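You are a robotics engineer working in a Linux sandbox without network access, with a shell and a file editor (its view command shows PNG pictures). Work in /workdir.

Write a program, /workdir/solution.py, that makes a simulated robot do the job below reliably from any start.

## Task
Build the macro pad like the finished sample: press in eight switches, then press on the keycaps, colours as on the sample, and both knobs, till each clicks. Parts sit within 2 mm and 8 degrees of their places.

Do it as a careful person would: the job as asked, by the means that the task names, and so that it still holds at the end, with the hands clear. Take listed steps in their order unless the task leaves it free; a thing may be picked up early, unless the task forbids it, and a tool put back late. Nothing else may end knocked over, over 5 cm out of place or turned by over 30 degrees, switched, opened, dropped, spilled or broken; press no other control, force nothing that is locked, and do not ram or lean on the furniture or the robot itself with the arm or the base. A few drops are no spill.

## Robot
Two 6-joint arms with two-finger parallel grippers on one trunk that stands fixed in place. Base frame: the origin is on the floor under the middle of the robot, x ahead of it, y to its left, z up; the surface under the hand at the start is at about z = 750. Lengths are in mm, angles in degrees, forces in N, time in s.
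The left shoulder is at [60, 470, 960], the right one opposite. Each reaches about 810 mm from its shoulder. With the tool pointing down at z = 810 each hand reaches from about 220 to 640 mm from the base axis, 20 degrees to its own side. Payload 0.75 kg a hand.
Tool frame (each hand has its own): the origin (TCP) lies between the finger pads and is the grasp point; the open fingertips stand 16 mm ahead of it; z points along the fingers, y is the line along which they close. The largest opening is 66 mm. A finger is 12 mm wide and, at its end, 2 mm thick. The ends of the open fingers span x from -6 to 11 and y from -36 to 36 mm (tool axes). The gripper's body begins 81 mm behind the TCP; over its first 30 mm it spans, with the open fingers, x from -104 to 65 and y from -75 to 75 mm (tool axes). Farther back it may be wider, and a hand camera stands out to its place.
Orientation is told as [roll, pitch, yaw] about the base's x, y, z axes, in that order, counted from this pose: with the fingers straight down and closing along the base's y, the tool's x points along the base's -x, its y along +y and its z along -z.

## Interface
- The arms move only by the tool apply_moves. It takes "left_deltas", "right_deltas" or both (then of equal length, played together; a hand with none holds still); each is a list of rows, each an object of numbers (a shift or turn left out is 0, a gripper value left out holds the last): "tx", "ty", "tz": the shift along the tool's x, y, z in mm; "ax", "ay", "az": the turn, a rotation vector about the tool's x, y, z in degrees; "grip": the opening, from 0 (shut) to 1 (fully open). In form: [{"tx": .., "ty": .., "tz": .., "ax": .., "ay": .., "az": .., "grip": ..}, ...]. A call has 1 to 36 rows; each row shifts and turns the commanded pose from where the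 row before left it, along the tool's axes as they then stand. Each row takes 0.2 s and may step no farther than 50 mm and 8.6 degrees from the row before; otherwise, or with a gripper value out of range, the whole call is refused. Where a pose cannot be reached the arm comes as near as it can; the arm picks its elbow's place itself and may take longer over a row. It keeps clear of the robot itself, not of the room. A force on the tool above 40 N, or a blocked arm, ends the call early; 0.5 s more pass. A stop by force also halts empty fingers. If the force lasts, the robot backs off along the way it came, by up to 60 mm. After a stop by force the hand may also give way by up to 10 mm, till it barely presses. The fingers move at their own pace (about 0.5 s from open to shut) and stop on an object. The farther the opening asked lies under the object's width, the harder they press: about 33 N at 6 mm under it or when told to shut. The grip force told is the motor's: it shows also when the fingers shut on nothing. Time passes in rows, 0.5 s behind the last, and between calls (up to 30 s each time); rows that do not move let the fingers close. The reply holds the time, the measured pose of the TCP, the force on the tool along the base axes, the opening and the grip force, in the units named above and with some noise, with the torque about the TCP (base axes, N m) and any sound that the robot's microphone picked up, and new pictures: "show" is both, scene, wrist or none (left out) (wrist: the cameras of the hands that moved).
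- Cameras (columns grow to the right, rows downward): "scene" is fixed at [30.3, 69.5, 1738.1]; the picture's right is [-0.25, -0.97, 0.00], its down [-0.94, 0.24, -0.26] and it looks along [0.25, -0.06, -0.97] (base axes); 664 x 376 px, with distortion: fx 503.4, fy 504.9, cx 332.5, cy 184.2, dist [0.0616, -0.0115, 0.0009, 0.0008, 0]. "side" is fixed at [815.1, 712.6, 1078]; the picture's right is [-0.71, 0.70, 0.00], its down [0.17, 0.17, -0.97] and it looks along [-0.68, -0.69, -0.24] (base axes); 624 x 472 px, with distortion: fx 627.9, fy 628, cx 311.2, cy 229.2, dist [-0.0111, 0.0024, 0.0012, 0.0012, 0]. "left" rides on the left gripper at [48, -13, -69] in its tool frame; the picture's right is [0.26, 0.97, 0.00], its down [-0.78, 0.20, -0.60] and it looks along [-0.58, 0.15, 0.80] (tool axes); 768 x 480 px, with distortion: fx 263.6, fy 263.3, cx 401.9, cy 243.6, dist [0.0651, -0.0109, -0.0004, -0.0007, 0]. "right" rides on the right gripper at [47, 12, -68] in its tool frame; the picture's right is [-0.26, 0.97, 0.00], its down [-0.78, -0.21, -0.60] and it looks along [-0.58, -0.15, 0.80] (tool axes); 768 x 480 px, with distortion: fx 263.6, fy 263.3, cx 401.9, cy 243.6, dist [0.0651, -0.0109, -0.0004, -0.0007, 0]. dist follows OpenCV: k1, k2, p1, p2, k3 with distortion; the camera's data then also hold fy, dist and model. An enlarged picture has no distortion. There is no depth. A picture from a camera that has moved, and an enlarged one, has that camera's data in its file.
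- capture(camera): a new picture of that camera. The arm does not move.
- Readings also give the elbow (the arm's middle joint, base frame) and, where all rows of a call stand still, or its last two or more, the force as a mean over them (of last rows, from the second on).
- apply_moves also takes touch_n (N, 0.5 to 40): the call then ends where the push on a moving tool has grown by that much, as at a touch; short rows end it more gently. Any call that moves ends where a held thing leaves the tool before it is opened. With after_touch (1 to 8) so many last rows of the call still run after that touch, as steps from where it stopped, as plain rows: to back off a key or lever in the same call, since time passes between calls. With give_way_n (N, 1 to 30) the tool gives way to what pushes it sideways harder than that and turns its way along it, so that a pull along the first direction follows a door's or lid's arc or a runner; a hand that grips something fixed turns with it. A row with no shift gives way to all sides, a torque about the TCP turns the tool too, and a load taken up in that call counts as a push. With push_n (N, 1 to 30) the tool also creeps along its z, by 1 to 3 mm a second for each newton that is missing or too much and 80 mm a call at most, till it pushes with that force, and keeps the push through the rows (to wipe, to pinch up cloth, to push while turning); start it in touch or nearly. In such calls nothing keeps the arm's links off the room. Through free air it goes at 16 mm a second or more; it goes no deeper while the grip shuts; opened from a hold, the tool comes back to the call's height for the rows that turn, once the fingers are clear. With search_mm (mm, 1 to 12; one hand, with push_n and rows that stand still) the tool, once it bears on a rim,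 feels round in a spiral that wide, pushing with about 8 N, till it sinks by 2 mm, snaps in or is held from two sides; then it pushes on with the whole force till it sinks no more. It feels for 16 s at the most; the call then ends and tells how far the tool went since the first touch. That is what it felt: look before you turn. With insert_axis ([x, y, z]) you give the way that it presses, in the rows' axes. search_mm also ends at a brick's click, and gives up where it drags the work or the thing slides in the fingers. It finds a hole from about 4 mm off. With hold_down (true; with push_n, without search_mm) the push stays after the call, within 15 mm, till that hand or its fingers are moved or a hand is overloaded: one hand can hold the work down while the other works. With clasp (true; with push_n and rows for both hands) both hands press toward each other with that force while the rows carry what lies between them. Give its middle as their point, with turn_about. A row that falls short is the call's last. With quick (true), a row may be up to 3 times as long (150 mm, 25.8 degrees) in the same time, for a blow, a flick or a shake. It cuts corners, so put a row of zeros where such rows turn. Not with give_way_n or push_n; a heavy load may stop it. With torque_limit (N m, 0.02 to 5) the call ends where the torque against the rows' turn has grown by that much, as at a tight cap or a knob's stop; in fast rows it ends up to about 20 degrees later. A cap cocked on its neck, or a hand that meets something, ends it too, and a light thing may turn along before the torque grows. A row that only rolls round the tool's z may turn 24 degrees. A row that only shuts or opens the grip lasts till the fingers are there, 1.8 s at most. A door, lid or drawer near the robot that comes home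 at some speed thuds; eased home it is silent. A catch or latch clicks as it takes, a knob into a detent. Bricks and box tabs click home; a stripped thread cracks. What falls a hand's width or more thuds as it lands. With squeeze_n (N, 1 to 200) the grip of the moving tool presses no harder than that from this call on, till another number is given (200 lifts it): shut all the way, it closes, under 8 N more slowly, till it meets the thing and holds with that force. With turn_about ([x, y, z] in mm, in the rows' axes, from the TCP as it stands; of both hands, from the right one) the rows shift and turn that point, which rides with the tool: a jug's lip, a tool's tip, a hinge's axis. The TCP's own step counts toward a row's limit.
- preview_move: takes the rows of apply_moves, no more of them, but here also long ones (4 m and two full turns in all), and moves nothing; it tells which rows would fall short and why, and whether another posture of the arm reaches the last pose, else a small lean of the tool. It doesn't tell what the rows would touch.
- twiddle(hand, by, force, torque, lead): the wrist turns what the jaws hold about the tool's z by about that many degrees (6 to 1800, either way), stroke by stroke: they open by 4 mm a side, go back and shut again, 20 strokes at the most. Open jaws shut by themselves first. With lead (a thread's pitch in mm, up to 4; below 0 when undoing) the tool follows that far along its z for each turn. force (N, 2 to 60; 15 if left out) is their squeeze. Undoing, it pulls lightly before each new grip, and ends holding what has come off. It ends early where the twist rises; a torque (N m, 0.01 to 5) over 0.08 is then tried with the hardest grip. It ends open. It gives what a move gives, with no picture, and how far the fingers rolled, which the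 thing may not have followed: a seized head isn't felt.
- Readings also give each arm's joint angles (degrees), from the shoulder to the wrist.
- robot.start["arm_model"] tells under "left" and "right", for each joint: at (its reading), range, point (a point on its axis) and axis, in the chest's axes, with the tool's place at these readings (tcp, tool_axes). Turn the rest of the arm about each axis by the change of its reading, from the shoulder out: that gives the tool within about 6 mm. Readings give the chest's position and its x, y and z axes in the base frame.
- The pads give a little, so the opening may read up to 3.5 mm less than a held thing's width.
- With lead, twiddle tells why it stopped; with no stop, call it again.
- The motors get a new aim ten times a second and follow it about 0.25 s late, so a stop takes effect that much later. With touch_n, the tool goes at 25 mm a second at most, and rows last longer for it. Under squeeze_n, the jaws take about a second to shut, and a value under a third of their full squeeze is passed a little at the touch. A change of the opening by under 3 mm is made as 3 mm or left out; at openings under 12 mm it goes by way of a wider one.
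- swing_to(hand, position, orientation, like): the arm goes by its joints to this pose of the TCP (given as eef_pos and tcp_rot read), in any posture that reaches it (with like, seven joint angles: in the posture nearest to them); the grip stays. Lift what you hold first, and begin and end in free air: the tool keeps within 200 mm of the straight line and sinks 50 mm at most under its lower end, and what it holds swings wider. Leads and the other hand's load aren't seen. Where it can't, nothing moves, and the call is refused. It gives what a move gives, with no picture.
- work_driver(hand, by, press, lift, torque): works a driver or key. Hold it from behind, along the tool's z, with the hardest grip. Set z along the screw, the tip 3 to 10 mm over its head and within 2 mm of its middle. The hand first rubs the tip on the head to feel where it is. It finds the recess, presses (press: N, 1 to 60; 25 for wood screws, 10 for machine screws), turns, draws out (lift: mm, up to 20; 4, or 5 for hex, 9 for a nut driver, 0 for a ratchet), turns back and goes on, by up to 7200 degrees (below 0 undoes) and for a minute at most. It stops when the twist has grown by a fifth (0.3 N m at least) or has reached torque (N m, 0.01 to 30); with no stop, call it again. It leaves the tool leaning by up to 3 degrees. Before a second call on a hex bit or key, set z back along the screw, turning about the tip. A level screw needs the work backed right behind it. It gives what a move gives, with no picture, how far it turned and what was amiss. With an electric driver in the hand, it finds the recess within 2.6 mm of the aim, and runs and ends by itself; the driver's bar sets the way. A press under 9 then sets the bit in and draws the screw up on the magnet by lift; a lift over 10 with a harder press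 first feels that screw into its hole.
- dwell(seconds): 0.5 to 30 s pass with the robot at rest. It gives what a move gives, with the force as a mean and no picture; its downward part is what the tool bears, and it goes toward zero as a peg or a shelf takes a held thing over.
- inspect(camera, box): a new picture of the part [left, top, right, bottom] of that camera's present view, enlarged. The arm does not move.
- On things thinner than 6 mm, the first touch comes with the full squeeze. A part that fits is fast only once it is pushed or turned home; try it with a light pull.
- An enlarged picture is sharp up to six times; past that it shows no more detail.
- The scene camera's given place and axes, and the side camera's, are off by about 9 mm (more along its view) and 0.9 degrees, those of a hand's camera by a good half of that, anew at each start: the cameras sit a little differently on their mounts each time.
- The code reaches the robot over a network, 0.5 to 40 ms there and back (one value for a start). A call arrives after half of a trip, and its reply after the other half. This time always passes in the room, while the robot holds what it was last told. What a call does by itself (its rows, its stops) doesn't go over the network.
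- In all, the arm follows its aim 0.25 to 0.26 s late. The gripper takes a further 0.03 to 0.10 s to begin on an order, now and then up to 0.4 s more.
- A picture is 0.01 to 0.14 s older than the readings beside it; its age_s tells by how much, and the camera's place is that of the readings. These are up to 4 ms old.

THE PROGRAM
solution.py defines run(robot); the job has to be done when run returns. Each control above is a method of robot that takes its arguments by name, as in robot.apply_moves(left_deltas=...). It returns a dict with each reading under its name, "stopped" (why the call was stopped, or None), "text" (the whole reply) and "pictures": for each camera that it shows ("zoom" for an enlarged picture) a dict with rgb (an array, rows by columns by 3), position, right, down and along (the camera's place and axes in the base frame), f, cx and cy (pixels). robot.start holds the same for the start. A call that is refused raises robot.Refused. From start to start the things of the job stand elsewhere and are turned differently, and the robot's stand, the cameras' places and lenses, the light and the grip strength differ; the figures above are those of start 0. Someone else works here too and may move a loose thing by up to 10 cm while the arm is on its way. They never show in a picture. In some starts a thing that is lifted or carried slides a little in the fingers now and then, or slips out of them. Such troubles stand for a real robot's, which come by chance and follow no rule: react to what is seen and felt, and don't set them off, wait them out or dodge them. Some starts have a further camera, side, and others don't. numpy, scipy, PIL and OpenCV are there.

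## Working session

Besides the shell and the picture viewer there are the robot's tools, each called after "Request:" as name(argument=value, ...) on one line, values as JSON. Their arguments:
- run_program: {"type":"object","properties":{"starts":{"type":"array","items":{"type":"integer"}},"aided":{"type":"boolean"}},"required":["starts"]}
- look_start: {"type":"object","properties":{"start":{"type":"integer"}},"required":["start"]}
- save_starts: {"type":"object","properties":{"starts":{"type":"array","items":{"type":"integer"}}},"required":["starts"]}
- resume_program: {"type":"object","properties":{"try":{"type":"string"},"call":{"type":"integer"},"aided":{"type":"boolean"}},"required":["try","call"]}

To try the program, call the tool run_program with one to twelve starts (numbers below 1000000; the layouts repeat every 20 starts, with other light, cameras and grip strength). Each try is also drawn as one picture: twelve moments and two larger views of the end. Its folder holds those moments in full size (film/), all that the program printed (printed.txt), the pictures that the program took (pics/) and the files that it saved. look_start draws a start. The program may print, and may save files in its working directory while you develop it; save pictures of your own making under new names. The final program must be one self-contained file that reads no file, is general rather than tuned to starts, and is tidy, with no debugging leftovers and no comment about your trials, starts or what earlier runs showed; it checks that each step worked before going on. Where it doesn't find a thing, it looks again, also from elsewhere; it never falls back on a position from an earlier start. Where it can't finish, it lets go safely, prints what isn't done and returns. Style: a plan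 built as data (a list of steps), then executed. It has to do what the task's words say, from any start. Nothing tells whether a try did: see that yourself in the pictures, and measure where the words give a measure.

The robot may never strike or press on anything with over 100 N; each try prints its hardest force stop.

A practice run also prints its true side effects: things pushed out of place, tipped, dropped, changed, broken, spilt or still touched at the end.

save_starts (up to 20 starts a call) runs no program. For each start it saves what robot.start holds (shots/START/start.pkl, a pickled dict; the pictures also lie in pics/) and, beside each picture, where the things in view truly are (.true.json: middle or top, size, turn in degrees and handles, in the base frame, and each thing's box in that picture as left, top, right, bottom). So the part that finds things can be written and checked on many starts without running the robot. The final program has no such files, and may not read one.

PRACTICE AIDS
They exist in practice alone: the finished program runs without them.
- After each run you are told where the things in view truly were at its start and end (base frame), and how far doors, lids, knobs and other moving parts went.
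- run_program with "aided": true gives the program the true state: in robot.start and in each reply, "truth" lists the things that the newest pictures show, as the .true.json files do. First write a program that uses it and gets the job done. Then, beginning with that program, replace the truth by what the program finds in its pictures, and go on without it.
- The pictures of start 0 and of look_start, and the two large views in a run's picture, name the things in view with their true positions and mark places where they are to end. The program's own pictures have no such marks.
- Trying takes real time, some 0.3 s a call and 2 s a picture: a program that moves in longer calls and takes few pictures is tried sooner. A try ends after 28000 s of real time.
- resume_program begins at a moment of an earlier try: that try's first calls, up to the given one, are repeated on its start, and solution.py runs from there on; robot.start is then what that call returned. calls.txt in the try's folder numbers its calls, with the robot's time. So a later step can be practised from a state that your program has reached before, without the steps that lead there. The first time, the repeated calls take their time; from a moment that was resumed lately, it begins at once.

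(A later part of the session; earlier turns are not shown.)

```bash
cd /workdir && cat src/35_find.py src/40_chain.py
```

```text
# ---------------------------------------------------------------- finding things in pictures

SURE = {SWITCH: 0.5, CAP: 0.63, KNOB: 0.63}  # the score from which on a fit tells what the thing is
SURE_FALLEN = {SWITCH: 0.58, CAP: 0.66, KNOB: 0.66}
RESTING_TILTS = {SWITCH: (80, 104, 139, 180), CAP: (101, 180), KNOB: (90, 180)}


class Map:
    """A view redrawn as if from straight above, true to scale at one level. Rows run along x, columns along y."""

    def __init__(self, view, centre, half, scale):
        x, y = (np.arange(-h, h, 1 / scale) for h in half)
        self.points = np.stack(np.meshgrid(x, y, [0.0], indexing="ij"), -1)[:, :, 0] + centre
        self.scale = scale
        view = view.reduced(centre, 1.4 * scale)
        pixels = view.project(self.points)
        self.valid = view.inside(pixels, 1)
        self.rgb = view.read(pixels, view.rgb).astype(np.float32)

    def offsets(self, half):
        """The x and y (mm) of the cells of a square filter."""
        steps = np.arange(-int(half * self.scale), int(half * self.scale) + 1) / self.scale
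        return np.stack(np.meshgrid(steps, steps, indexing="ij"), -1)

    def mean(self, image, mask):
        """The image's mean under a mask, for each place of the mask."""
        return cv2.filter2D(image, -1, (mask / mask.sum()).astype(np.float32), borderType=cv2.BORDER_REPLICATE)

    def peaks(self, merit, floor, spacing):
        """The cells where the merit is highest within spacing mm, best first."""
        size = 2 * int(spacing * self.scale) + 1
        tops = (merit == cv2.dilate(merit, np.ones((size, size)))) & (merit > floor) & self.valid
        return sorted(map(tuple, np.argwhere(tops)), key=lambda cell: -merit[cell])


def pad_guesses(view, centre):
    """Rough poses of whatever has a pad's blue rim."""
    top = Map(view, np.r_[centre[:2], DESK + PLATE_HEIGHT], (260, 340), 0.5)
    blueness = np.clip(np.log((top.rgb[..., 2] + 8) / (top.rgb[..., 0] + 8)), -0.4, 0.3) * top.valid
    yaws = np.arange(0, 180, 6)
    merits = []
    for yaw in yaws:
        beyond = (abs(top.offsets(100) @ rot([0, 0, yaw])[:2, :2]) - CASE_HALF).max(-1)
        merits.append(top.mean(blueness, abs(beyond + 4) < 4) - top.mean(blueness, abs(beyond - 10) < 6))
    merits = np.array(merits)
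    return [flat_pose(top.points[cell], yaws[merits[:, cell[0], cell[1]].argmax()])
            for cell in top.peaks(merits.max(0), 0.2, 40)[:4]]


def fit_pad(view, shape, guesses, blockers=(), reach=12.0):
    """Coarse to fine, so that the camera's pose may be some degrees off."""
    centre = guesses[0][:3, 3]
    coarse = view.reduced(centre, 1.0)
    fit = max((locate(coarse, shape, guess, information([15, 15, 8], [4, 4, 8]), blockers, reach) for guess in guesses),
              key=lambda f: f.score)
    return unslipped(view, shape, fit, blockers)


def unslipped(view, shape, fit, blockers):
    """Refine a pad's fit, trying also one key's pitch to either side, where many of its edges match as well."""
    coarse = view.reduced(fit.pose[:3, 3], 2.0)
    starts = [fit.pose @ pose([shift, 0, 0]) for shift in (0, -PITCH, PITCH)]
    fit = max((refine(coarse, shape, T, T, information(10, 5), blockers) for T in starts), key=lambda f: f.score)
    return refine(view, shape, fit.pose, fit.pose, information(10, 5), blockers)


def tones(rgb):
    """Redness, blueness and brightness, on scales on which shading and wood grain are small."""
    r, g, b = np.moveaxis(np.log(np.asarray(rgb, np.float32) + 12), -1, 0)
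    return np.stack([r - g, 0.7 * (b - g), 0.35 * np.maximum(r, g)], -1)


def spots(view, centre, half, level=DESK + 9):
    """Places where something of a part's size, and not dark, stands out from all around it; the clearest first."""
    top = Map(view, np.r_[centre[:2], level], half, 1.0)
    image = tones(top.rgb)
    sharp, smooth = cv2.GaussianBlur(image, (0, 0), 0.9), cv2.GaussianBlur(image, (0, 0), 2.4)
    contrasts = []
    for direction in np.radians(np.arange(0, 360, 36)):
        step = np.float32([[1, 0, 19 * np.cos(direction)], [0, 1, 19 * np.sin(direction)]])
        difference = sharp - cv2.warpAffine(smooth, step, smooth.shape[1::-1], borderMode=cv2.BORDER_REPLICATE)
        contrasts.append(np.linalg.norm(difference, axis=-1))
    light = np.clip(1 + (sharp[..., 2] - np.median(sharp[top.valid, 2]) + 0.1) / 0.15, 0, 1)
    merit = top.mean(np.sort(contrasts, axis=0)[1:4].mean(0) * light, np.linalg.norm(top.offsets(7), axis=-1) < 7)
    merit = cv2.GaussianBlur(merit, (0, 0), 2.0)
    return [(top.points[cell], merit[cell]) for cell in top.peaks(merit, 0.09, 9)]


def upright(shape, point):
    """Poses of a part that stands with its middle at a point, at every turn that looks different."""
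    return [flat_pose(point - shape.centre, yaw) for yaw in ([0] if shape is KNOB else [0, 30, 60])]


def tumbled(shape, view, point, floor):
    """Poses of a part that is seen at a point and lies on its side or upside down."""
    poses = []
    for tilt in RESTING_TILTS[shape]:
        period = 360 if tilt < 180 else 1 if shape is KNOB else 90
        for yaw in range(0, period, 15 if shape is KNOB else 30):
            R = rot([0, 0, yaw]) @ rot([tilt, 0, 0])
            height = ((shape.centre - shape.corners) @ R[2]).max()
            poses.append(pose(view.on_level(view.project(point), floor + height) - R @ shape.centre, R))
    return poses


def tilted(shape, T, degrees, ways):
    """The pose tilted about the part's middle in so many directions."""
    turns = [rot([0, 0, yaw]) @ [degrees, 0, 0] for yaw in np.arange(ways) * 360 / ways]
    return [moved(T @ pose(shape.centre), np.r_[0, 0, 0, turn]) @ pose(-shape.centre) for turn in turns]


def fit_part(view, shape, guesses, blockers=(), reach=6.0, depths=(0,), slack=(2.0, 6.0)):
    """The best fit from several guesses, each tried at several depths. The slack is in height and in tilt."""
    centre = apply(guesses[0], shape.centre)
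    coarse = view.reduced(centre, 3.0)
    held = information([10, 10, 0.5 * slack[0]], [0.5 * slack[1], 0.5 * slack[1], 15])
    loose = information([10, 10, 2 * slack[0]], [slack[1], slack[1], 15])
    fits = [locate(coarse, shape, shifted(guess, depth * unit(centre - view.eye)), held, blockers, reach, 2)
            for guess in guesses for depth in depths]
    fits = sorted(fits, key=lambda f: -f.score)[:3]
    for finer in dict.fromkeys([view.reduced(centre, 6.0), view]):
        fits = [refine(finer, shape, fit.pose, fit.pose, loose, blockers) for fit in fits]
    return max(fits, key=lambda f: f.score)


def face(view, T, height, half=5.0):
    """The colours on a square in the middle of a part's top, 0.25 mm apart."""
    steps = np.arange(-half, half + 0.1, 0.25)
    points = np.stack(np.meshgrid(steps, steps, [height]), -1)[:, :, 0]
    return view.read(view.project(apply(T, points)), view.rgb)


def hue(view, T):
    """The colour of a cap, whatever its brightness: near zero for white, else of length one."""
    tone = tones(np.median(face(view, T, CAP.height if stands(T) else CAP.centre[2]), axis=(0, 1)))[:2]
    return tone / max(norm(tone), 0.45)


def hue_if_seen(view, T, blockers):
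    """A cap's hue; not a number if its top is hidden."""
    corners = apply(T, ring(5.0, 0, CAP.height, steps=1))
    hidden = view.covered(corners, blockers, 2).any() or not view.inside(view.project(corners)).all()
    return np.full(2, np.nan) if hidden else hue(view, T)


def lettering(view, T):
    """How strongly thin strokes show on a cap's top."""
    grey = cv2.GaussianBlur(np.log(face(view, T, CAP.height, 5.5).mean(-1, dtype=np.float32) + 20), (0, 0), 1.0)
    closed, opened = (cv2.morphologyEx(grey, way, np.ones((7, 7))) for way in (cv2.MORPH_CLOSE, cv2.MORPH_OPEN))
    return np.percentile(closed - opened, 96) if stands(T) else 0.0


def margin(shape, fit):
    """By how much a fit is better than those that other things get."""
    return fit.score - (SURE if stands(fit.pose) else SURE_FALLEN)[shape] - max(0.0, 0.75 - fit.visible)


def identify(view, point, floor, blockers, astray=(), reach=7.0):
    """The shape and the fit that best explain what is seen at a point. The shapes that are astray may have fallen."""
    def guesses(shape, lift):
        return upright(shape, view.on_level(view.project(point), floor + lift + shape.centre[2]))

    fits = {shape: fit_part(view, shape, guesses(shape, 2), blockers, reach, (-3, 3) if shape is KNOB else (0,))
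            for shape in SURE}
    if max(margin(*item) for item in fits.items()) < 0.06:
        for shape in [shape for shape in fits if fits[shape].score > 0.25]:
            leaning = [T for guess in guesses(shape, 4) for T in tilted(shape, guess, 22, 6)]
            other = fit_part(view, shape, leaning, blockers, reach, slack=(2, 12))
            fits[shape] = max(fits[shape], other, key=lambda fit: fit.score)
    found = list(fits.items())
    if max(margin(*item) for item in found) < 0.12:
        found += [(shape, fit_part(view, shape, tumbled(shape, view, point, floor), blockers, reach + 1, slack=(2, 8)))
                  for shape in astray]
    return max(found, key=lambda item: margin(*item))


def roughness(top, radius):
    """For each cell of a map, how much the most striking feature within the radius stands out."""
    image = cv2.GaussianBlur(tones(top.rgb), (0, 0), 1.5 * top.scale)
    detail = np.linalg.norm(image - cv2.GaussianBlur(image, (0, 0), 6 * top.scale), axis=-1)
    dark = image[..., 2] < np.median(image[top.valid, 2]) - 0.25
    detail[dark | ~top.valid] = 1
    return cv2.dilate(detail, (np.linalg.norm(top.offsets(radius), axis=-1) <= radius).astype(np.uint8))
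# ---------------------------------------------------------------- kinematics and calibration

JOINTS = [0, 1, 3, 4, 5, 6]  # the third of the seven angles that are read is no joint
# How far the readings may be off: joint zeros, the camera's mount (shift, turn), the arm's foot (shift, turn).
DOUBT = np.array([1.0, 0.5, 0.5, 3.0, 2.0, 3.0, 4.0, 4.0, 8.0, 0.4, 0.4, 0.4, 2.0, 2.0, 3.0, 0.3, 0.3, 0.3])
NEAREST, FARTHEST = 190.0, 590.0  # the useful distances of the wrist from the shoulder
SIGHTING_NOISE = np.diag([0.25] * 3 + [0.12] * 3) ** 2


def square_up(axes):
    u, _, vt = np.linalg.svd(np.array(axes, float).T)
    return u @ vt


def pose_from(position, orientation):
    return pose(position, Rotation.from_euler("xyz", orientation, degrees=True).as_matrix() @ TOOL_DOWN)


def tool_as_read(reply, side):
    return pose_from(reply[side + "_eef_pos"], reply[side + "_tcp_rot"])


def camera_as_read(picture):
    return pose(picture["position"], square_up([picture["right"], picture["down"], picture["along"]]))


def twists(axes, points, at):
    """Shift (mm) and turn (degrees) at a point for one degree about each of the given lines, as columns."""
    return np.c_[np.radians(np.cross(axes, at - points)), axes].T


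def free_motions(T, at):
    """The same for the six motions of a frame."""
    return np.c_[np.r_[T[:3, :3], np.zeros((3, 3))], twists(T[:3, :3].T, T[:3, 3], at)]


def turn_covariance(R, spread):
    both = np.kron(np.eye(2), R)
    return both @ spread @ both.T


@dataclass(eq=False)
class Mark:
    """A thing that lies flat at a known height, which the calibration rests on."""
    pose: np.ndarray


@dataclass
class Sighting:
    q: np.ndarray
    pose: np.ndarray  # of the thing, in the camera's frame
    centre: np.ndarray  # the point that the spread is about, in the thing's frame
    spread: np.ndarray  # in the camera's axes
    mark: Mark  # None for the hand's own fingers


class Chain:
    """An arm's kinematics, together with the errors of its readings as learnt from the hand's camera."""

    def __init__(self, start, side):
        model = start["arm_model"][side]
        chest = pose(start["chest position"], square_up(start["chest axes"]))
        self.at = np.array(model["at"])[JOINTS]
        self.range = np.array(model["range"])[JOINTS]
        self.points = apply(chest, np.array(model["point"])[JOINTS])
        self.axes = unit(np.array(model["axis"])[JOINTS]) @ chest[:3, :3].T
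        self.tool_at = chest @ pose(model["tcp"], square_up(model["tool_axes"]))
        self.shoulder = self.points[1]
        self.mount = inv(tool_as_read(start, side)) @ camera_as_read(start["pictures"][side])
        self.forget()

    def forget(self):
        self.errors = np.zeros(len(DOUBT))
        self.spread = np.diag(DOUBT ** 2)
        self.frame = pose()  # a level shift and turn that makes this arm's places agree with the other arm's
        self.sightings, self.misfit = [], 0.0

    def forward(self, q):
        """The tool's pose as it would be read, and the joints' axes and points."""
        R, shift = np.eye(3), np.zeros(3)
        axes, points = np.empty((6, 3)), np.empty((6, 3))
        for i in range(6):
            axes[i], points[i] = R @ self.axes[i], R @ self.points[i] + shift
            R = R @ rot(self.axes[i] * (q[i] - self.at[i]))
            shift = points[i] - R @ self.points[i]
        return pose(shift, R) @ self.tool_at, axes, points

    def jacobian(self, q):
        T, axes, points = self.forward(q)
        return twists(axes, points, T[:3, 3])

    def backward(self, T, q):
        """The joint angles near q at which the tool would read T; None if there are none."""
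        q = np.array(q, float)
        for _ in range(40):
            now, axes, points = self.forward(q)
            J = twists(axes, points, now[:3, 3])
            step = np.linalg.solve(J.T @ J + 1e-4 * np.eye(6), J.T @ gap(now, T))
            size = abs(step).max()
            q += step * min(1.0, 25 / (size + 1e-9))
            if size < 2e-3:
                return q if norm(gap(now, T)) < 0.1 else None
        return None

    @property
    def foot(self):
        return self.frame @ moved(pose(self.shoulder), self.errors[12:]) @ pose(-self.shoulder)

    @property
    def true_mount(self):
        return self.mount @ moved(pose(), self.errors[6:12])

    def tool(self, q):
        """Where the tool truly is at the angles q."""
        return self.foot @ self.forward(q + self.errors[:6])[0]

    def camera(self, q):
        return self.tool(q) @ self.true_mount

    def angles_for(self, T, q):
        """The angles near q that truly bring the tool to T; None if it is out of reach."""
        q = self.backward(inv(self.foot) @ T, q + self.errors[:6])
        return None if q is None else q - self.errors[:6]

    def leeway(self, q):
        """How many degrees are left to the nearest end of a joint's range."""
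        return min((q - self.range[:, 0]).min(), (self.range[:, 1] - q).min())

    def sensitivity(self, q, at):
        """How a point that is fixed to the camera moves with each of the errors."""
        T, axes, points = self.forward(q + self.errors[:6])
        foot = self.foot
        return np.c_[twists(axes @ foot[:3, :3].T, apply(foot, points), at),
                     free_motions(foot @ T @ self.true_mount, at), free_motions(self.frame @ pose(self.shoulder), at)]

    def stretch(self, T):
        """How far the wrist is from the shoulder if the tool is at T."""
        return norm(apply(inv(self.foot) @ T @ inv(self.tool_at), self.points[5]) - self.shoulder)

    def heading(self, point):
        """The direction from the shoulder to a point, seen from above."""
        return float(np.degrees(np.arctan2(point[1] - self.shoulder[1], point[0] - self.shoulder[0])))

    def posture(self, T):
        """The elbow-up angles that truly bring the tool to T, well within the joints' ranges; else None."""
        if not NEAREST < self.stretch(T) < FARTHEST:
            return None
        q = self.at.copy()
        swing = wrap(self.heading(T[:3, 3]) - self.heading(self.tool_at[:3, 3]))
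        q[0] += swing * self.axes[0, 2]
        q[5] += wrap(yaw_of(T) - yaw_of(self.tool_at) - swing) * self.axes[5, 2]
        q = self.angles_for(T, q)
        if q is None:
            return None
        q[5] = wrap(q[5])
        return q if self.leeway(q) > 8 and q[4] > 20 else None

    def reframe(self, change):
        """Tell all places in a frame that is shifted and turned a little."""
        self.frame = change @ self.frame
        for mark in {s.mark for s in self.sightings if s.mark}:
            mark.pose = change @ mark.pose

    def learn(self, q, view, shape, fit, mark):
        """Take in one more sighting of a mark or of the fingers, and adjust the errors and the marks to all."""
        back = inv(view.camera)
        spread = 3 * turn_covariance(back[:3, :3], fit.spread) + SIGHTING_NOISE
        self.sightings.append(Sighting(q, back @ fit.pose, shape.centre, spread, mark))
        if len(self.sightings) > 45:
            del self.sightings[12]
        for _ in range(3 if len(self.sightings) < 12 else 1):
            self.misfit = self.adjust()

    def adjust(self):
        """One step of least squares; returns by how many standard deviations the worst sighting was off."""
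        marks = list(dict.fromkeys(s.mark for s in self.sightings if s.mark))
        count = len(DOUBT)
        H = np.diag(np.r_[1 / DOUBT ** 2, np.full(3 * len(marks), 1e-6)])
        pull, worst = -H[:, :count] @ self.errors, 0.0
        for s in self.sightings:
            tool = self.tool(s.q)
            camera = tool @ self.true_mount
            seen = camera @ s.pose @ pose(s.centre)
            J = np.zeros((6, len(H)))
            J[:, :count] = self.sensitivity(s.q, seen[:3, 3])
            if s.mark:
                J[[0, 1, 5], count + 3 * marks.index(s.mark) + np.arange(3)] = -1
            else:
                J[:, :6] = J[:, 12:] = 0
            miss = gap(seen, (s.mark.pose if s.mark else tool) @ pose(s.centre))
            weight = np.linalg.inv(turn_covariance(camera[:3, :3], s.spread))
            worst = max(worst, miss @ weight @ miss)
            if len(self.sightings) > 4 and s.mark:
                weight /= 1 + miss @ weight @ miss / 20
            H += J.T @ weight @ J
            pull += J.T @ weight @ miss
        step = np.linalg.solve(H, pull)
        self.errors += step[:count]
        self.spread = np.linalg.inv(H)[:count, :count]
        for mark, (x, y, yaw) in zip(marks, step[count:].reshape(-1, 3)):
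            mark.pose = moved(mark.pose, np.array([x, y, 0, 0, 0, yaw]))
        return np.sqrt(worst)
```

```bash
cd /workdir && cat src/50_arm.py src/60_grasp.py
```

```text
# ---------------------------------------------------------------- moving an arm

FULL_OPENING = 66.0
# How far each joint rests from its aim (degrees) after it has slid downward, and after it has slid upward.
USUAL_LAG = np.array([[0.18, 2.2, 0.65, 0.22, 0.35, 0.25], [-0.14, 0.25, -0.25, -0.25, -0.2, -0.15]])
STIFFNESS = np.array([4.7, 4.7, 4.7, 1.55, 1.55, 1.55])  # N m per degree
SHOULDER_DOWN = np.array([0, 1.0, 0, 0, 0, 0])
STAND_FRONT, STAND_TOP = 186.0, 826.0
WHOLE_PICTURE, FINGERS_BOX = (0, 0, 768, 480), (274, 130, 530, 290)
HIGH, LOW = DESK + 125, DESK + 80  # the tool's height for travel with empty fingers, and with a part


def tool_turn(yaw, lean=0.0):
    """The tool pointing down, turned by yaw and then leant about its closing line (its camera rises)."""
    return rot([0, 0, yaw]) @ TOOL_DOWN @ rot([0, lean, 0])


def hand_points(opening):
    """Points that span the gripper's body, its camera and the bulges of its fingers, in the tool's frame."""
    return np.vstack([box_corners((-104, 65), (-75, -37, 0, 37, 75), (-81,)), box_corners((36, 64), (-26, 26), (-58,)),
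                      box_corners((-22, 20), (-opening / 2 - 36, opening / 2 + 36), (-46,)),
                      box_corners((-6, 11), (-opening / 2 - 3, opening / 2 + 3), (16,))])


def clear_of_stand(T, opening):
    """How far the hand stays from the slab that the arms stand on."""
    points = apply(T, hand_points(opening))
    return np.maximum(points[:, 0] - STAND_FRONT, points[:, 2] - STAND_TOP).min()


class Arm:
    """Moves one hand to true poses, allowing for the errors of the readings and for the joints' friction."""

    def __init__(self, robot, side):
        self.robot, self.side = robot, side
        self.chain = Chain(robot.start, side)
        self.outward = np.sign(self.chain.shoulder[1])
        self.rest = pose([270, self.chain.shoulder[1], DESK + 250], tool_turn(0))
        self.lag = USUAL_LAG.copy()
        self.bias = np.zeros(6)  # of the angles that the replies give, against those that the pictures give
        self.clicks = 0
        self.note(robot.start)
        self.lose_aim()

    def note(self, reply):
        rough = np.array(reply[self.side + "_joint angles"])[JOINTS]
        exact = self.chain.backward(tool_as_read(reply, self.side), rough)
        self.q = (rough if exact is None else exact) + self.bias
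        self.just_moved = True
        self.opening = reply[self.side + "_opening"]

    def call(self, control, **arguments):
        """Work one of the robot's controls, and listen for a click."""
        try:
            reply = control(**arguments)
        except self.robot.Refused as refusal:
            raise Unreachable(f"the {self.side} hand refused: {refusal}") from refusal
        self.clicks += any(line.startswith("heard") and "snap" in line for line in reply["text"].splitlines())
        return reply

    @property
    def tool(self):
        return self.chain.tool(self.q)

    @property
    def parked(self):
        return norm(gap(self.tool, self.rest)[:3]) < 50

    @property
    def fingers(self):
        """As something that hides what is behind it."""
        return [(make_fingers(self.opening), self.tool)]

    def lose_aim(self):
        """After a stop the motors aim at about the measured pose."""
        self.aim, self.commanded, self.adrift = self.q.copy(), self.chain.forward(self.q)[0], True

    def resync(self):
        """In free air: set the motors' aim outright, as rows only tell steps."""
        self.aim = self.q - self.lag.mean(0)
        T = self.chain.forward(self.aim)[0]
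        position = T[:3, 3].round(1).tolist()
        turn = Rotation.from_matrix(T[:3, :3] @ TOOL_DOWN).as_euler("xyz", degrees=True).round(1).tolist()
        self.note(self.call(self.robot.swing_to, hand=self.side, position=position, orientation=turn,
                            like=np.insert(self.aim, 2, 0).tolist()))
        self.commanded, self.adrift = pose_from(position, turn), False

    def send(self, aims, grip=None, **options):
        """Play a list of joint aims, one row each, or more where a step is too long."""
        rows, stations = [], []
        for aim in aims:
            goal = self.chain.forward(aim)[0]
            whole = gap(self.commanded, goal)
            for left in range(int(max(norm(whole[:3]) / 48, norm(whole[3:]) / 8.4)) + 1, 0, -1):
                shift, turn = gap(self.commanded, goal).reshape(2, 3) / left @ self.commanded[:3, :3]
                shift, turn = shift.round(1), turn.round(2)
                rows.append(dict(zip(("tx", "ty", "tz", "ax", "ay", "az"), np.r_[shift, turn].tolist())))
                self.commanded = self.commanded @ pose(shift, rot(turn))
                stations.append(self.commanded)
        if grip is not None:
            rows[0]["grip"] = float(np.clip(grip / FULL_OPENING, 0, 1))
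        self.aim = np.array(aims[-1])
        for first in range(0, len(rows), 36):
            self.play(rows[first:first + 36], **options)
            self.expect(gap(self.chain.forward(self.q)[0], stations[first:first + 36][-1]), 60, 9)

    def expect(self, miss, shift, turn):
        """Give up a move that has missed its end by more than this."""
        if norm(miss[:3]) > shift or norm(miss[3:]) > turn:
            self.lose_aim()
            raise Unreachable(f"the {self.side} hand fell short")

    def play(self, rows, **options):
        try:
            reply = self.call(self.robot.apply_moves, **{self.side + "_deltas": rows}, **options)
            self.note(reply)
            if reply["stopped"]:
                raise Trouble(f"the {self.side} hand was {reply['stopped']}")
        except Trouble:
            self.lose_aim()
            raise

    def aim_for(self, q, sliding):
        """Aim beyond q by as much as friction holds back joints that slide up (1), down (-1) or not at all."""
        return q - self.lag.mean(0) - sliding * (self.lag[1] - self.lag[0]) / 2

    def follow(self, track, learn=0.3, **options):
        """Go through a list of joint angles, and learn from where the joints come to rest."""
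        if self.adrift:
            self.resync()
        aims, q, sliding, before = [], self.q, np.zeros(6), self.q
        for goal in track:
            sliding = np.clip(sliding + (goal - q) / 0.06, -1, 1)
            aims.append(self.aim_for(goal, sliding))
            q = goal
        self.send(aims, **options)
        miss = gap(self.tool, self.chain.tool(q))
        self.expect(miss, 30, 5)
        self.adrift = norm(miss[:3]) > 7
        stirred = np.ptp(np.vstack([track, before]), axis=0) > 0.3
        for joint in np.flatnonzero((abs(sliding) == 1) & stirred):
            way = int(sliding[joint] > 0)
            self.lag[way, joint] += learn * np.clip(self.q[joint] - q[joint], -1, 1)

    def angles_for(self, T, near=None):
        q = self.chain.angles_for(T, self.q if near is None else near)
        if q is None or self.chain.leeway(q) < 1:
            raise Unreachable(f"the {self.side} hand can't get to {T[:3, 3].round()}")
        return q

    def posture(self, T):
        q = self.chain.posture(T)
        if q is None:
            raise Unreachable(f"the {self.side} hand has no good posture at {T[:3, 3].round()}")
        return q

    def trace(self, q, goals, pace, ending=()):
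        """Joint angles along straight lines through the goals, pace mm apart; the last steps are those given."""
        track, T = [], self.chain.tool(q)
        for goal in goals:
            whole = gap(T, goal)
            length = max(norm(whole[:3]), norm(whole[3:]) * pace / 7.5, 1e-3)
            rests = [rest for rest in np.cumsum([0, *ending]) if rest < length] if goal is goals[-1] else [0]
            count = int((length - rests[-1]) / pace) + 1
            for rest in [*np.linspace(length, rests[-1], count + 1)[1:], *rests[-2::-1]]:
                q = self.angles_for(between(T, goal, 1 - rest / length), q)
                track.append(q)
            T = goal
        return track

    def go(self, *goals, pace=40.0, fine=False, **options):
        """Go along straight lines; a fine move ends slowly."""
        track = self.trace(self.q, goals, pace, (3, 3, 3, 6) if fine else (5,))
        self.follow(track, 0.6 if fine else 0.25, **options)

    def raised(self, q, height):
        """The angles that have the tool straight above where it is at q, at the height or as near as can be."""
        T = self.chain.tool(q)
        for rise in np.arange(height - T[2, 3], 0, -15):
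            if self.chain.stretch(shifted(T, rise * UP)) < FARTHEST + 8:
                higher = self.chain.angles_for(shifted(T, rise * UP), q)
                if higher is not None and self.chain.leeway(higher) > 4:
                    return higher
        return q

    def travel(self, q, height, pace=40.0, **options):
        """Go to the angles q: up to the height, across by the joints, and down."""
        up, over = self.raised(self.q, height), self.raised(q, height)
        track = [] if up is self.q else self.trace(self.q, [self.chain.tool(up)], pace)
        sweep = [self.chain.tool(up + share * (over - up)) for share in np.linspace(0, 1, 9)]
        length = sum(max(norm(gap(A, B)[:3]), norm(gap(A, B)[3:]) * pace / 7.5) for A, B in zip(sweep, sweep[1:]))
        shares = np.linspace(0, 1, int(length / pace) + 2)[1:]
        if over is q and length > 10:
            shares = np.r_[shares * (1 - 5 / length), 1]
        track += [self.raised(up + share * (over - up), height) for share in shares]
        if over is not q:
            track += self.trace(over, [self.chain.tool(q)], pace, (5,))
        self.follow(track, 0.25, **options)

    def viewpoint(self, target, distance, turn=0.0, lean=0.0, aside=0.0):
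        """Angles at which the camera sees the target from that distance, a little beyond the fingertips.

        The turn is counted from the arm's own direction, and the tool leans outward as far as the reach demands.
        """
        eye = self.chain.true_mount[:3, 3]
        sight = eye + distance * unit([-0.25, -0.05 * np.sign(eye[1]), 1])
        outward = rot([0, 0, self.chain.heading(target)])
        for more in (0, 6, -6, 12, -12, 18, 24, 30, 36, 42, 48):
            R = outward @ rot([aside, -lean - more, 0]) @ tool_turn(turn)
            T = pose(target - R @ sight, R)
            q = self.chain.posture(T)
            if q is not None and clear_of_stand(T, FULL_OPENING) > 0:
                return q
        raise Unreachable(f"the {self.side} hand can't look at {np.round(target)}")

    def swing_at(self, point):
        """Where a point of the tool is, and how it moves per degree of each joint."""
        p = apply(self.tool, point)
        return p, self.chain.sensitivity(self.q, p)[:3, :6]

    def drop(self, point):
        """The way that a point of the tool takes for each mm that the shoulder lowers it."""
        J = self.swing_at(point)[1]
        return J[:, 1] / -J[2, 1]

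    def line_up(self, point, spot, height, slacks):
        """Hover so that lowering the shoulder alone takes the tool's point through the spot."""
        for slack in slacks:
            (p, J), drop = self.swing_at(point), self.drop(point)
            miss = (p + (p[2] - spot[2]) * drop - spot)[:2]
            if norm(miss) < slack and abs(p[2] - spot[2] - height) < 0.6 * height + 0.3:
                break
            start = spot - height * drop
            change = np.r_[np.linalg.solve(J[:, :3], start - p), 0, 0, 0]
            rise = np.linalg.solve(self.chain.jacobian(self.q), np.r_[UP, 0, 0, 0]) * [0, 1, 1, 0, 1, 0]
            rise[[1, 2]] = np.linalg.solve(J[:, :3], UP - J[:, 4] * rise[4])[[1, 2]]
            aside = np.zeros(6)
            if abs(change[0]) * norm(J[:, 0]) > 0.6 * slack:
                aside[0] = -0.05
            else:
                change[0] = 0
            self.follow([self.q + change + h * (rise + aside) for h in (12, 12, 9, 6, 3, 0)], 0.6)

    def lower(self, point, level, force=0.0, steps=2):
        """Lower the tool's point to a level by the shoulder, and lean on it straight down with a force."""
        p, J = self.swing_at(point)
        q = self.q + SHOULDER_DOWN * max(0.0, (level - p[2]) / J[2, 1])
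        aim = self.aim_for(q, SHOULDER_DOWN) - np.degrees(J[2]) * force / 1000 / STIFFNESS
        first = self.aim_for(self.q, SHOULDER_DOWN) if self.aim[1] < self.q[1] - self.lag[1, 1] else self.aim
        self.send([first + (aim - first) * (i + 1) / steps for i in range(steps)])

    def set_grip(self, opening, **options):
        self.play([{"grip": float(np.clip(opening / FULL_OPENING, 0, 1))}], **options)

    def look(self, box=WHOLE_PICTURE):
        """An undistorted picture of a part of the hand camera's view."""
        picture = self.call(self.robot.inspect, camera=self.side, box=[int(v) for v in box])["pictures"]["zoom"]
        q = self.chain.backward(camera_as_read(picture) @ inv(self.chain.mount), self.q)
        if q is not None:
            self.bias += self.just_moved * np.clip(q - self.q, -0.3, 0.3)
            self.q, self.just_moved = q, False
        return View(picture, self.chain.camera(self.q))

    def box_around(self, points, least=128):
        """The part of the hand camera's view that holds the points, in the shape of a picture."""
        lens = self.robot.start["pictures"][self.side]
        p = apply(inv(self.chain.camera(self.q)), points)
        flat = p[:, :2] / np.maximum(p[:, 2:], 10.0)
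        r2 = np.minimum((flat ** 2).sum(1, keepdims=True), 3.0)
        pixels = flat * (1 + lens["dist"][0] * r2 + lens["dist"][1] * r2 ** 2) * lens["f"] + [lens["cx"], lens["cy"]]
        low, high = pixels.min(0), pixels.max(0)
        half = np.array([0.5, 0.3125]) * np.clip(max(high[0] - low[0], 1.6 * (high[1] - low[1])), least, 768)
        middle = np.clip((low + high) / 2, half, np.array(WHOLE_PICTURE[2:]) - half)
        return np.r_[middle - half, middle + half].round()

    def look_at(self, shape, T, grow):
        return self.look(self.box_around(apply(T, shape.centre + grow * (shape.corners - shape.centre))))

    def rise(self):
        if self.tool[2, 3] < LOW - 15:
            self.travel(self.raised(self.q, LOW), LOW, pace=15)

    def park(self):
        if not self.parked:
            self.travel(self.posture(self.rest), HIGH, grip=FULL_OPENING)


# ---------------------------------------------------------------- choosing grasps

@dataclass(frozen=True)
class Handling:
    width: float  # between the jaws
    waist: float  # how far above its underside the part is that wide
    level: float  # of the fingertips above the part's underside
    rim: float  # how far above its seat the part may meet the hole, the stem or the shaft
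    entered: float  # how far above its seat it is at most once it has found its way in
    pushes: tuple  # the forces to press it with while it is held
    shrink: float  # by which share pictures show it too near


HANDLING = {SWITCH: Handling(15.6, 5.5, 3.5, 5.0, 4.7, (6,), 0.01),
            CAP: Handling(18.0, 2.0, 2.5, 5.0, 3.3, (6, 9, 12, 16, 20), 0.005),
            KNOB: Handling(20.0, 8.0, 4.0, 10.0, 7.5, (6, 11, 16, 20), 0.005)}
LEANS = (0, -8, 8, -15, 15, -22, 22, -29, 29)
TIPPING_LEANS = ((34, -42), (-42, 34), (0, 0))  # on taking a fallen part and on letting it go
PAD_MIDDLE = 2.9  # the fingertips' middle along the tool's x
WIDE, NARROW = 14.0, 6.0  # how much wider than a part the fingers open to take it, and to let it go
SQUEEZE = 30.0


@dataclass(frozen=True)
class Seat:
    shape: Shape
    index: int

    def __str__(self):
        return f"{self.shape.name} {self.index + 1}"

    def pose(self, pad):
        return pad @ SEATS[self.shape][self.index]

    def turns(self, pad):
        """The part's poses in the seat at which the fingers are clear of its neighbours."""
        return [self.pose(pad) @ flat_pose(0, yaw) for yaw in range(0, 360, 30 if self.shape is KNOB else 180)]


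@dataclass
class Route:
    """A way to move a part with one hand, from and to poses in whose frame the jaws close along y."""
    strain: float
    arm: Arm
    lean: float
    start: np.ndarray
    end: np.ndarray


def fingertip(lean):
    """The point that stands for the fingertips: the more the tool leans, the nearer to their lower corner."""
    return np.array([PAD_MIDDLE - 3.5 * np.clip(lean / 20, -1, 1), 0, 16.0])


def hold(shape, lean):
    """The tool's pose in the frame of a part that it holds."""
    tip = fingertip(lean)
    rise = (5 - abs(tip[0] - PAD_MIDDLE)) * abs(np.sin(np.radians(lean)))
    return pose([0, 0, HANDLING[shape].level + rise], tool_turn(0, lean)) @ pose(-tip)


def squared(shape, T, yaw):
    """The pose in which jaws leave a part if they close level on the two sides that lie nearest to a yaw."""
    across = rot([0, 0, yaw])[:, 1]
    if shape is not KNOB:
        across = unit(max([*T[:3, :2].T, *-T[:3, :2].T], key=lambda side: side @ across) * [1, 1, 0])
    up = unit(T[:3, 2] - across * (across @ T[:3, 2]))
    return pose(apply(T, shape.centre), np.c_[np.cross(across, up), across, up]) @ pose(-shape.centre)


def grasp_frame(shape, T, yaw):
    """The frame to hold a part by. A fallen part is held like an upright one that has its waist in the same place."""
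    if stands(T):
        return squared(shape, T, yaw)
    across = rot([0, 0, yaw])[:, 1]
    if shape is not KNOB:
        across = max([*T[:3, :2].T, *-T[:3, :2].T], key=lambda side: side @ across - 4 * abs(side[2]))
    elif T[2, 2] > -0.8:
        across = max([np.cross(UP, T[:3, 2]), np.cross(T[:3, 2], UP)], key=lambda side: side @ across)
    waist = apply(T, HANDLING[shape].waist * UP)
    return flat_pose(waist - (HANDLING[shape].level + 5) * UP, np.degrees(np.arctan2(-across[0], across[1])))


def all_sides(shape, T):
    return [grasp_frame(shape, T, yaw_of(T) + yaw) for yaw in range(0, 360, 30 if shape is KNOB else 90)]


def finger_points(opening):
    return np.vstack([tip[:4] + share * (tip[4:] - tip[:4]) for tip in (finger(-1, opening), finger(1, opening))
                      for share in (0, 0.15, 0.3, 0.5, 0.75)])


def strain(arm, T, opening, obstacles):
    """How awkward a pose of the tool is; infinite if the arm can't take it."""
    q = arm.chain.posture(T)
    if q is None:
        return np.inf
    body = apply(T, hand_points(opening))
    points = np.vstack([apply(T, finger_points(opening)), body])
    room = min([shape.hull.distance(apply(inv(P), points)).min() for shape, P in obstacles
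                if norm(P[:2, 3] - T[:2, 3]) < (200 if shape.corners.max() > 40 else 60)], default=np.inf)
    worries = [angle(T[:3, 2], -UP) / 12, (arm.chain.stretch(T) - 545) / 22, (abs(q[5]) - 125) / 20, (4 - room) / 1.2,
               (15 - clear_of_stand(T, opening)) / 7, (DESK + 55 - body[:-8, 2].min()) / 15]
    return float(np.sum(np.maximum(worries, 0) ** 2))


def ways(arms, shape, poses, spare, obstacles):
    """For each arm and lean, the least strain of holding a part at one of the poses, and that pose."""
    opening = HANDLING[shape].width + spare
    return {(arm, lean): min(((strain(arm, P @ hold(shape, lean), opening, obstacles), P) for P in poses),
                             key=lambda way: way[0]) for arm in arms for lean in LEANS}


def best_route(starts, ends, care=1.0):
    """The easiest way with one grasp; the strain at the end counts care times."""
    return min((Route(starts[key][0] + care * ends[key][0], *key, starts[key][1], ends[key][1]) for key in starts),
               key=lambda route: route.strain)


def easiest(options):
    return min(way[0] for way in options.values())
```

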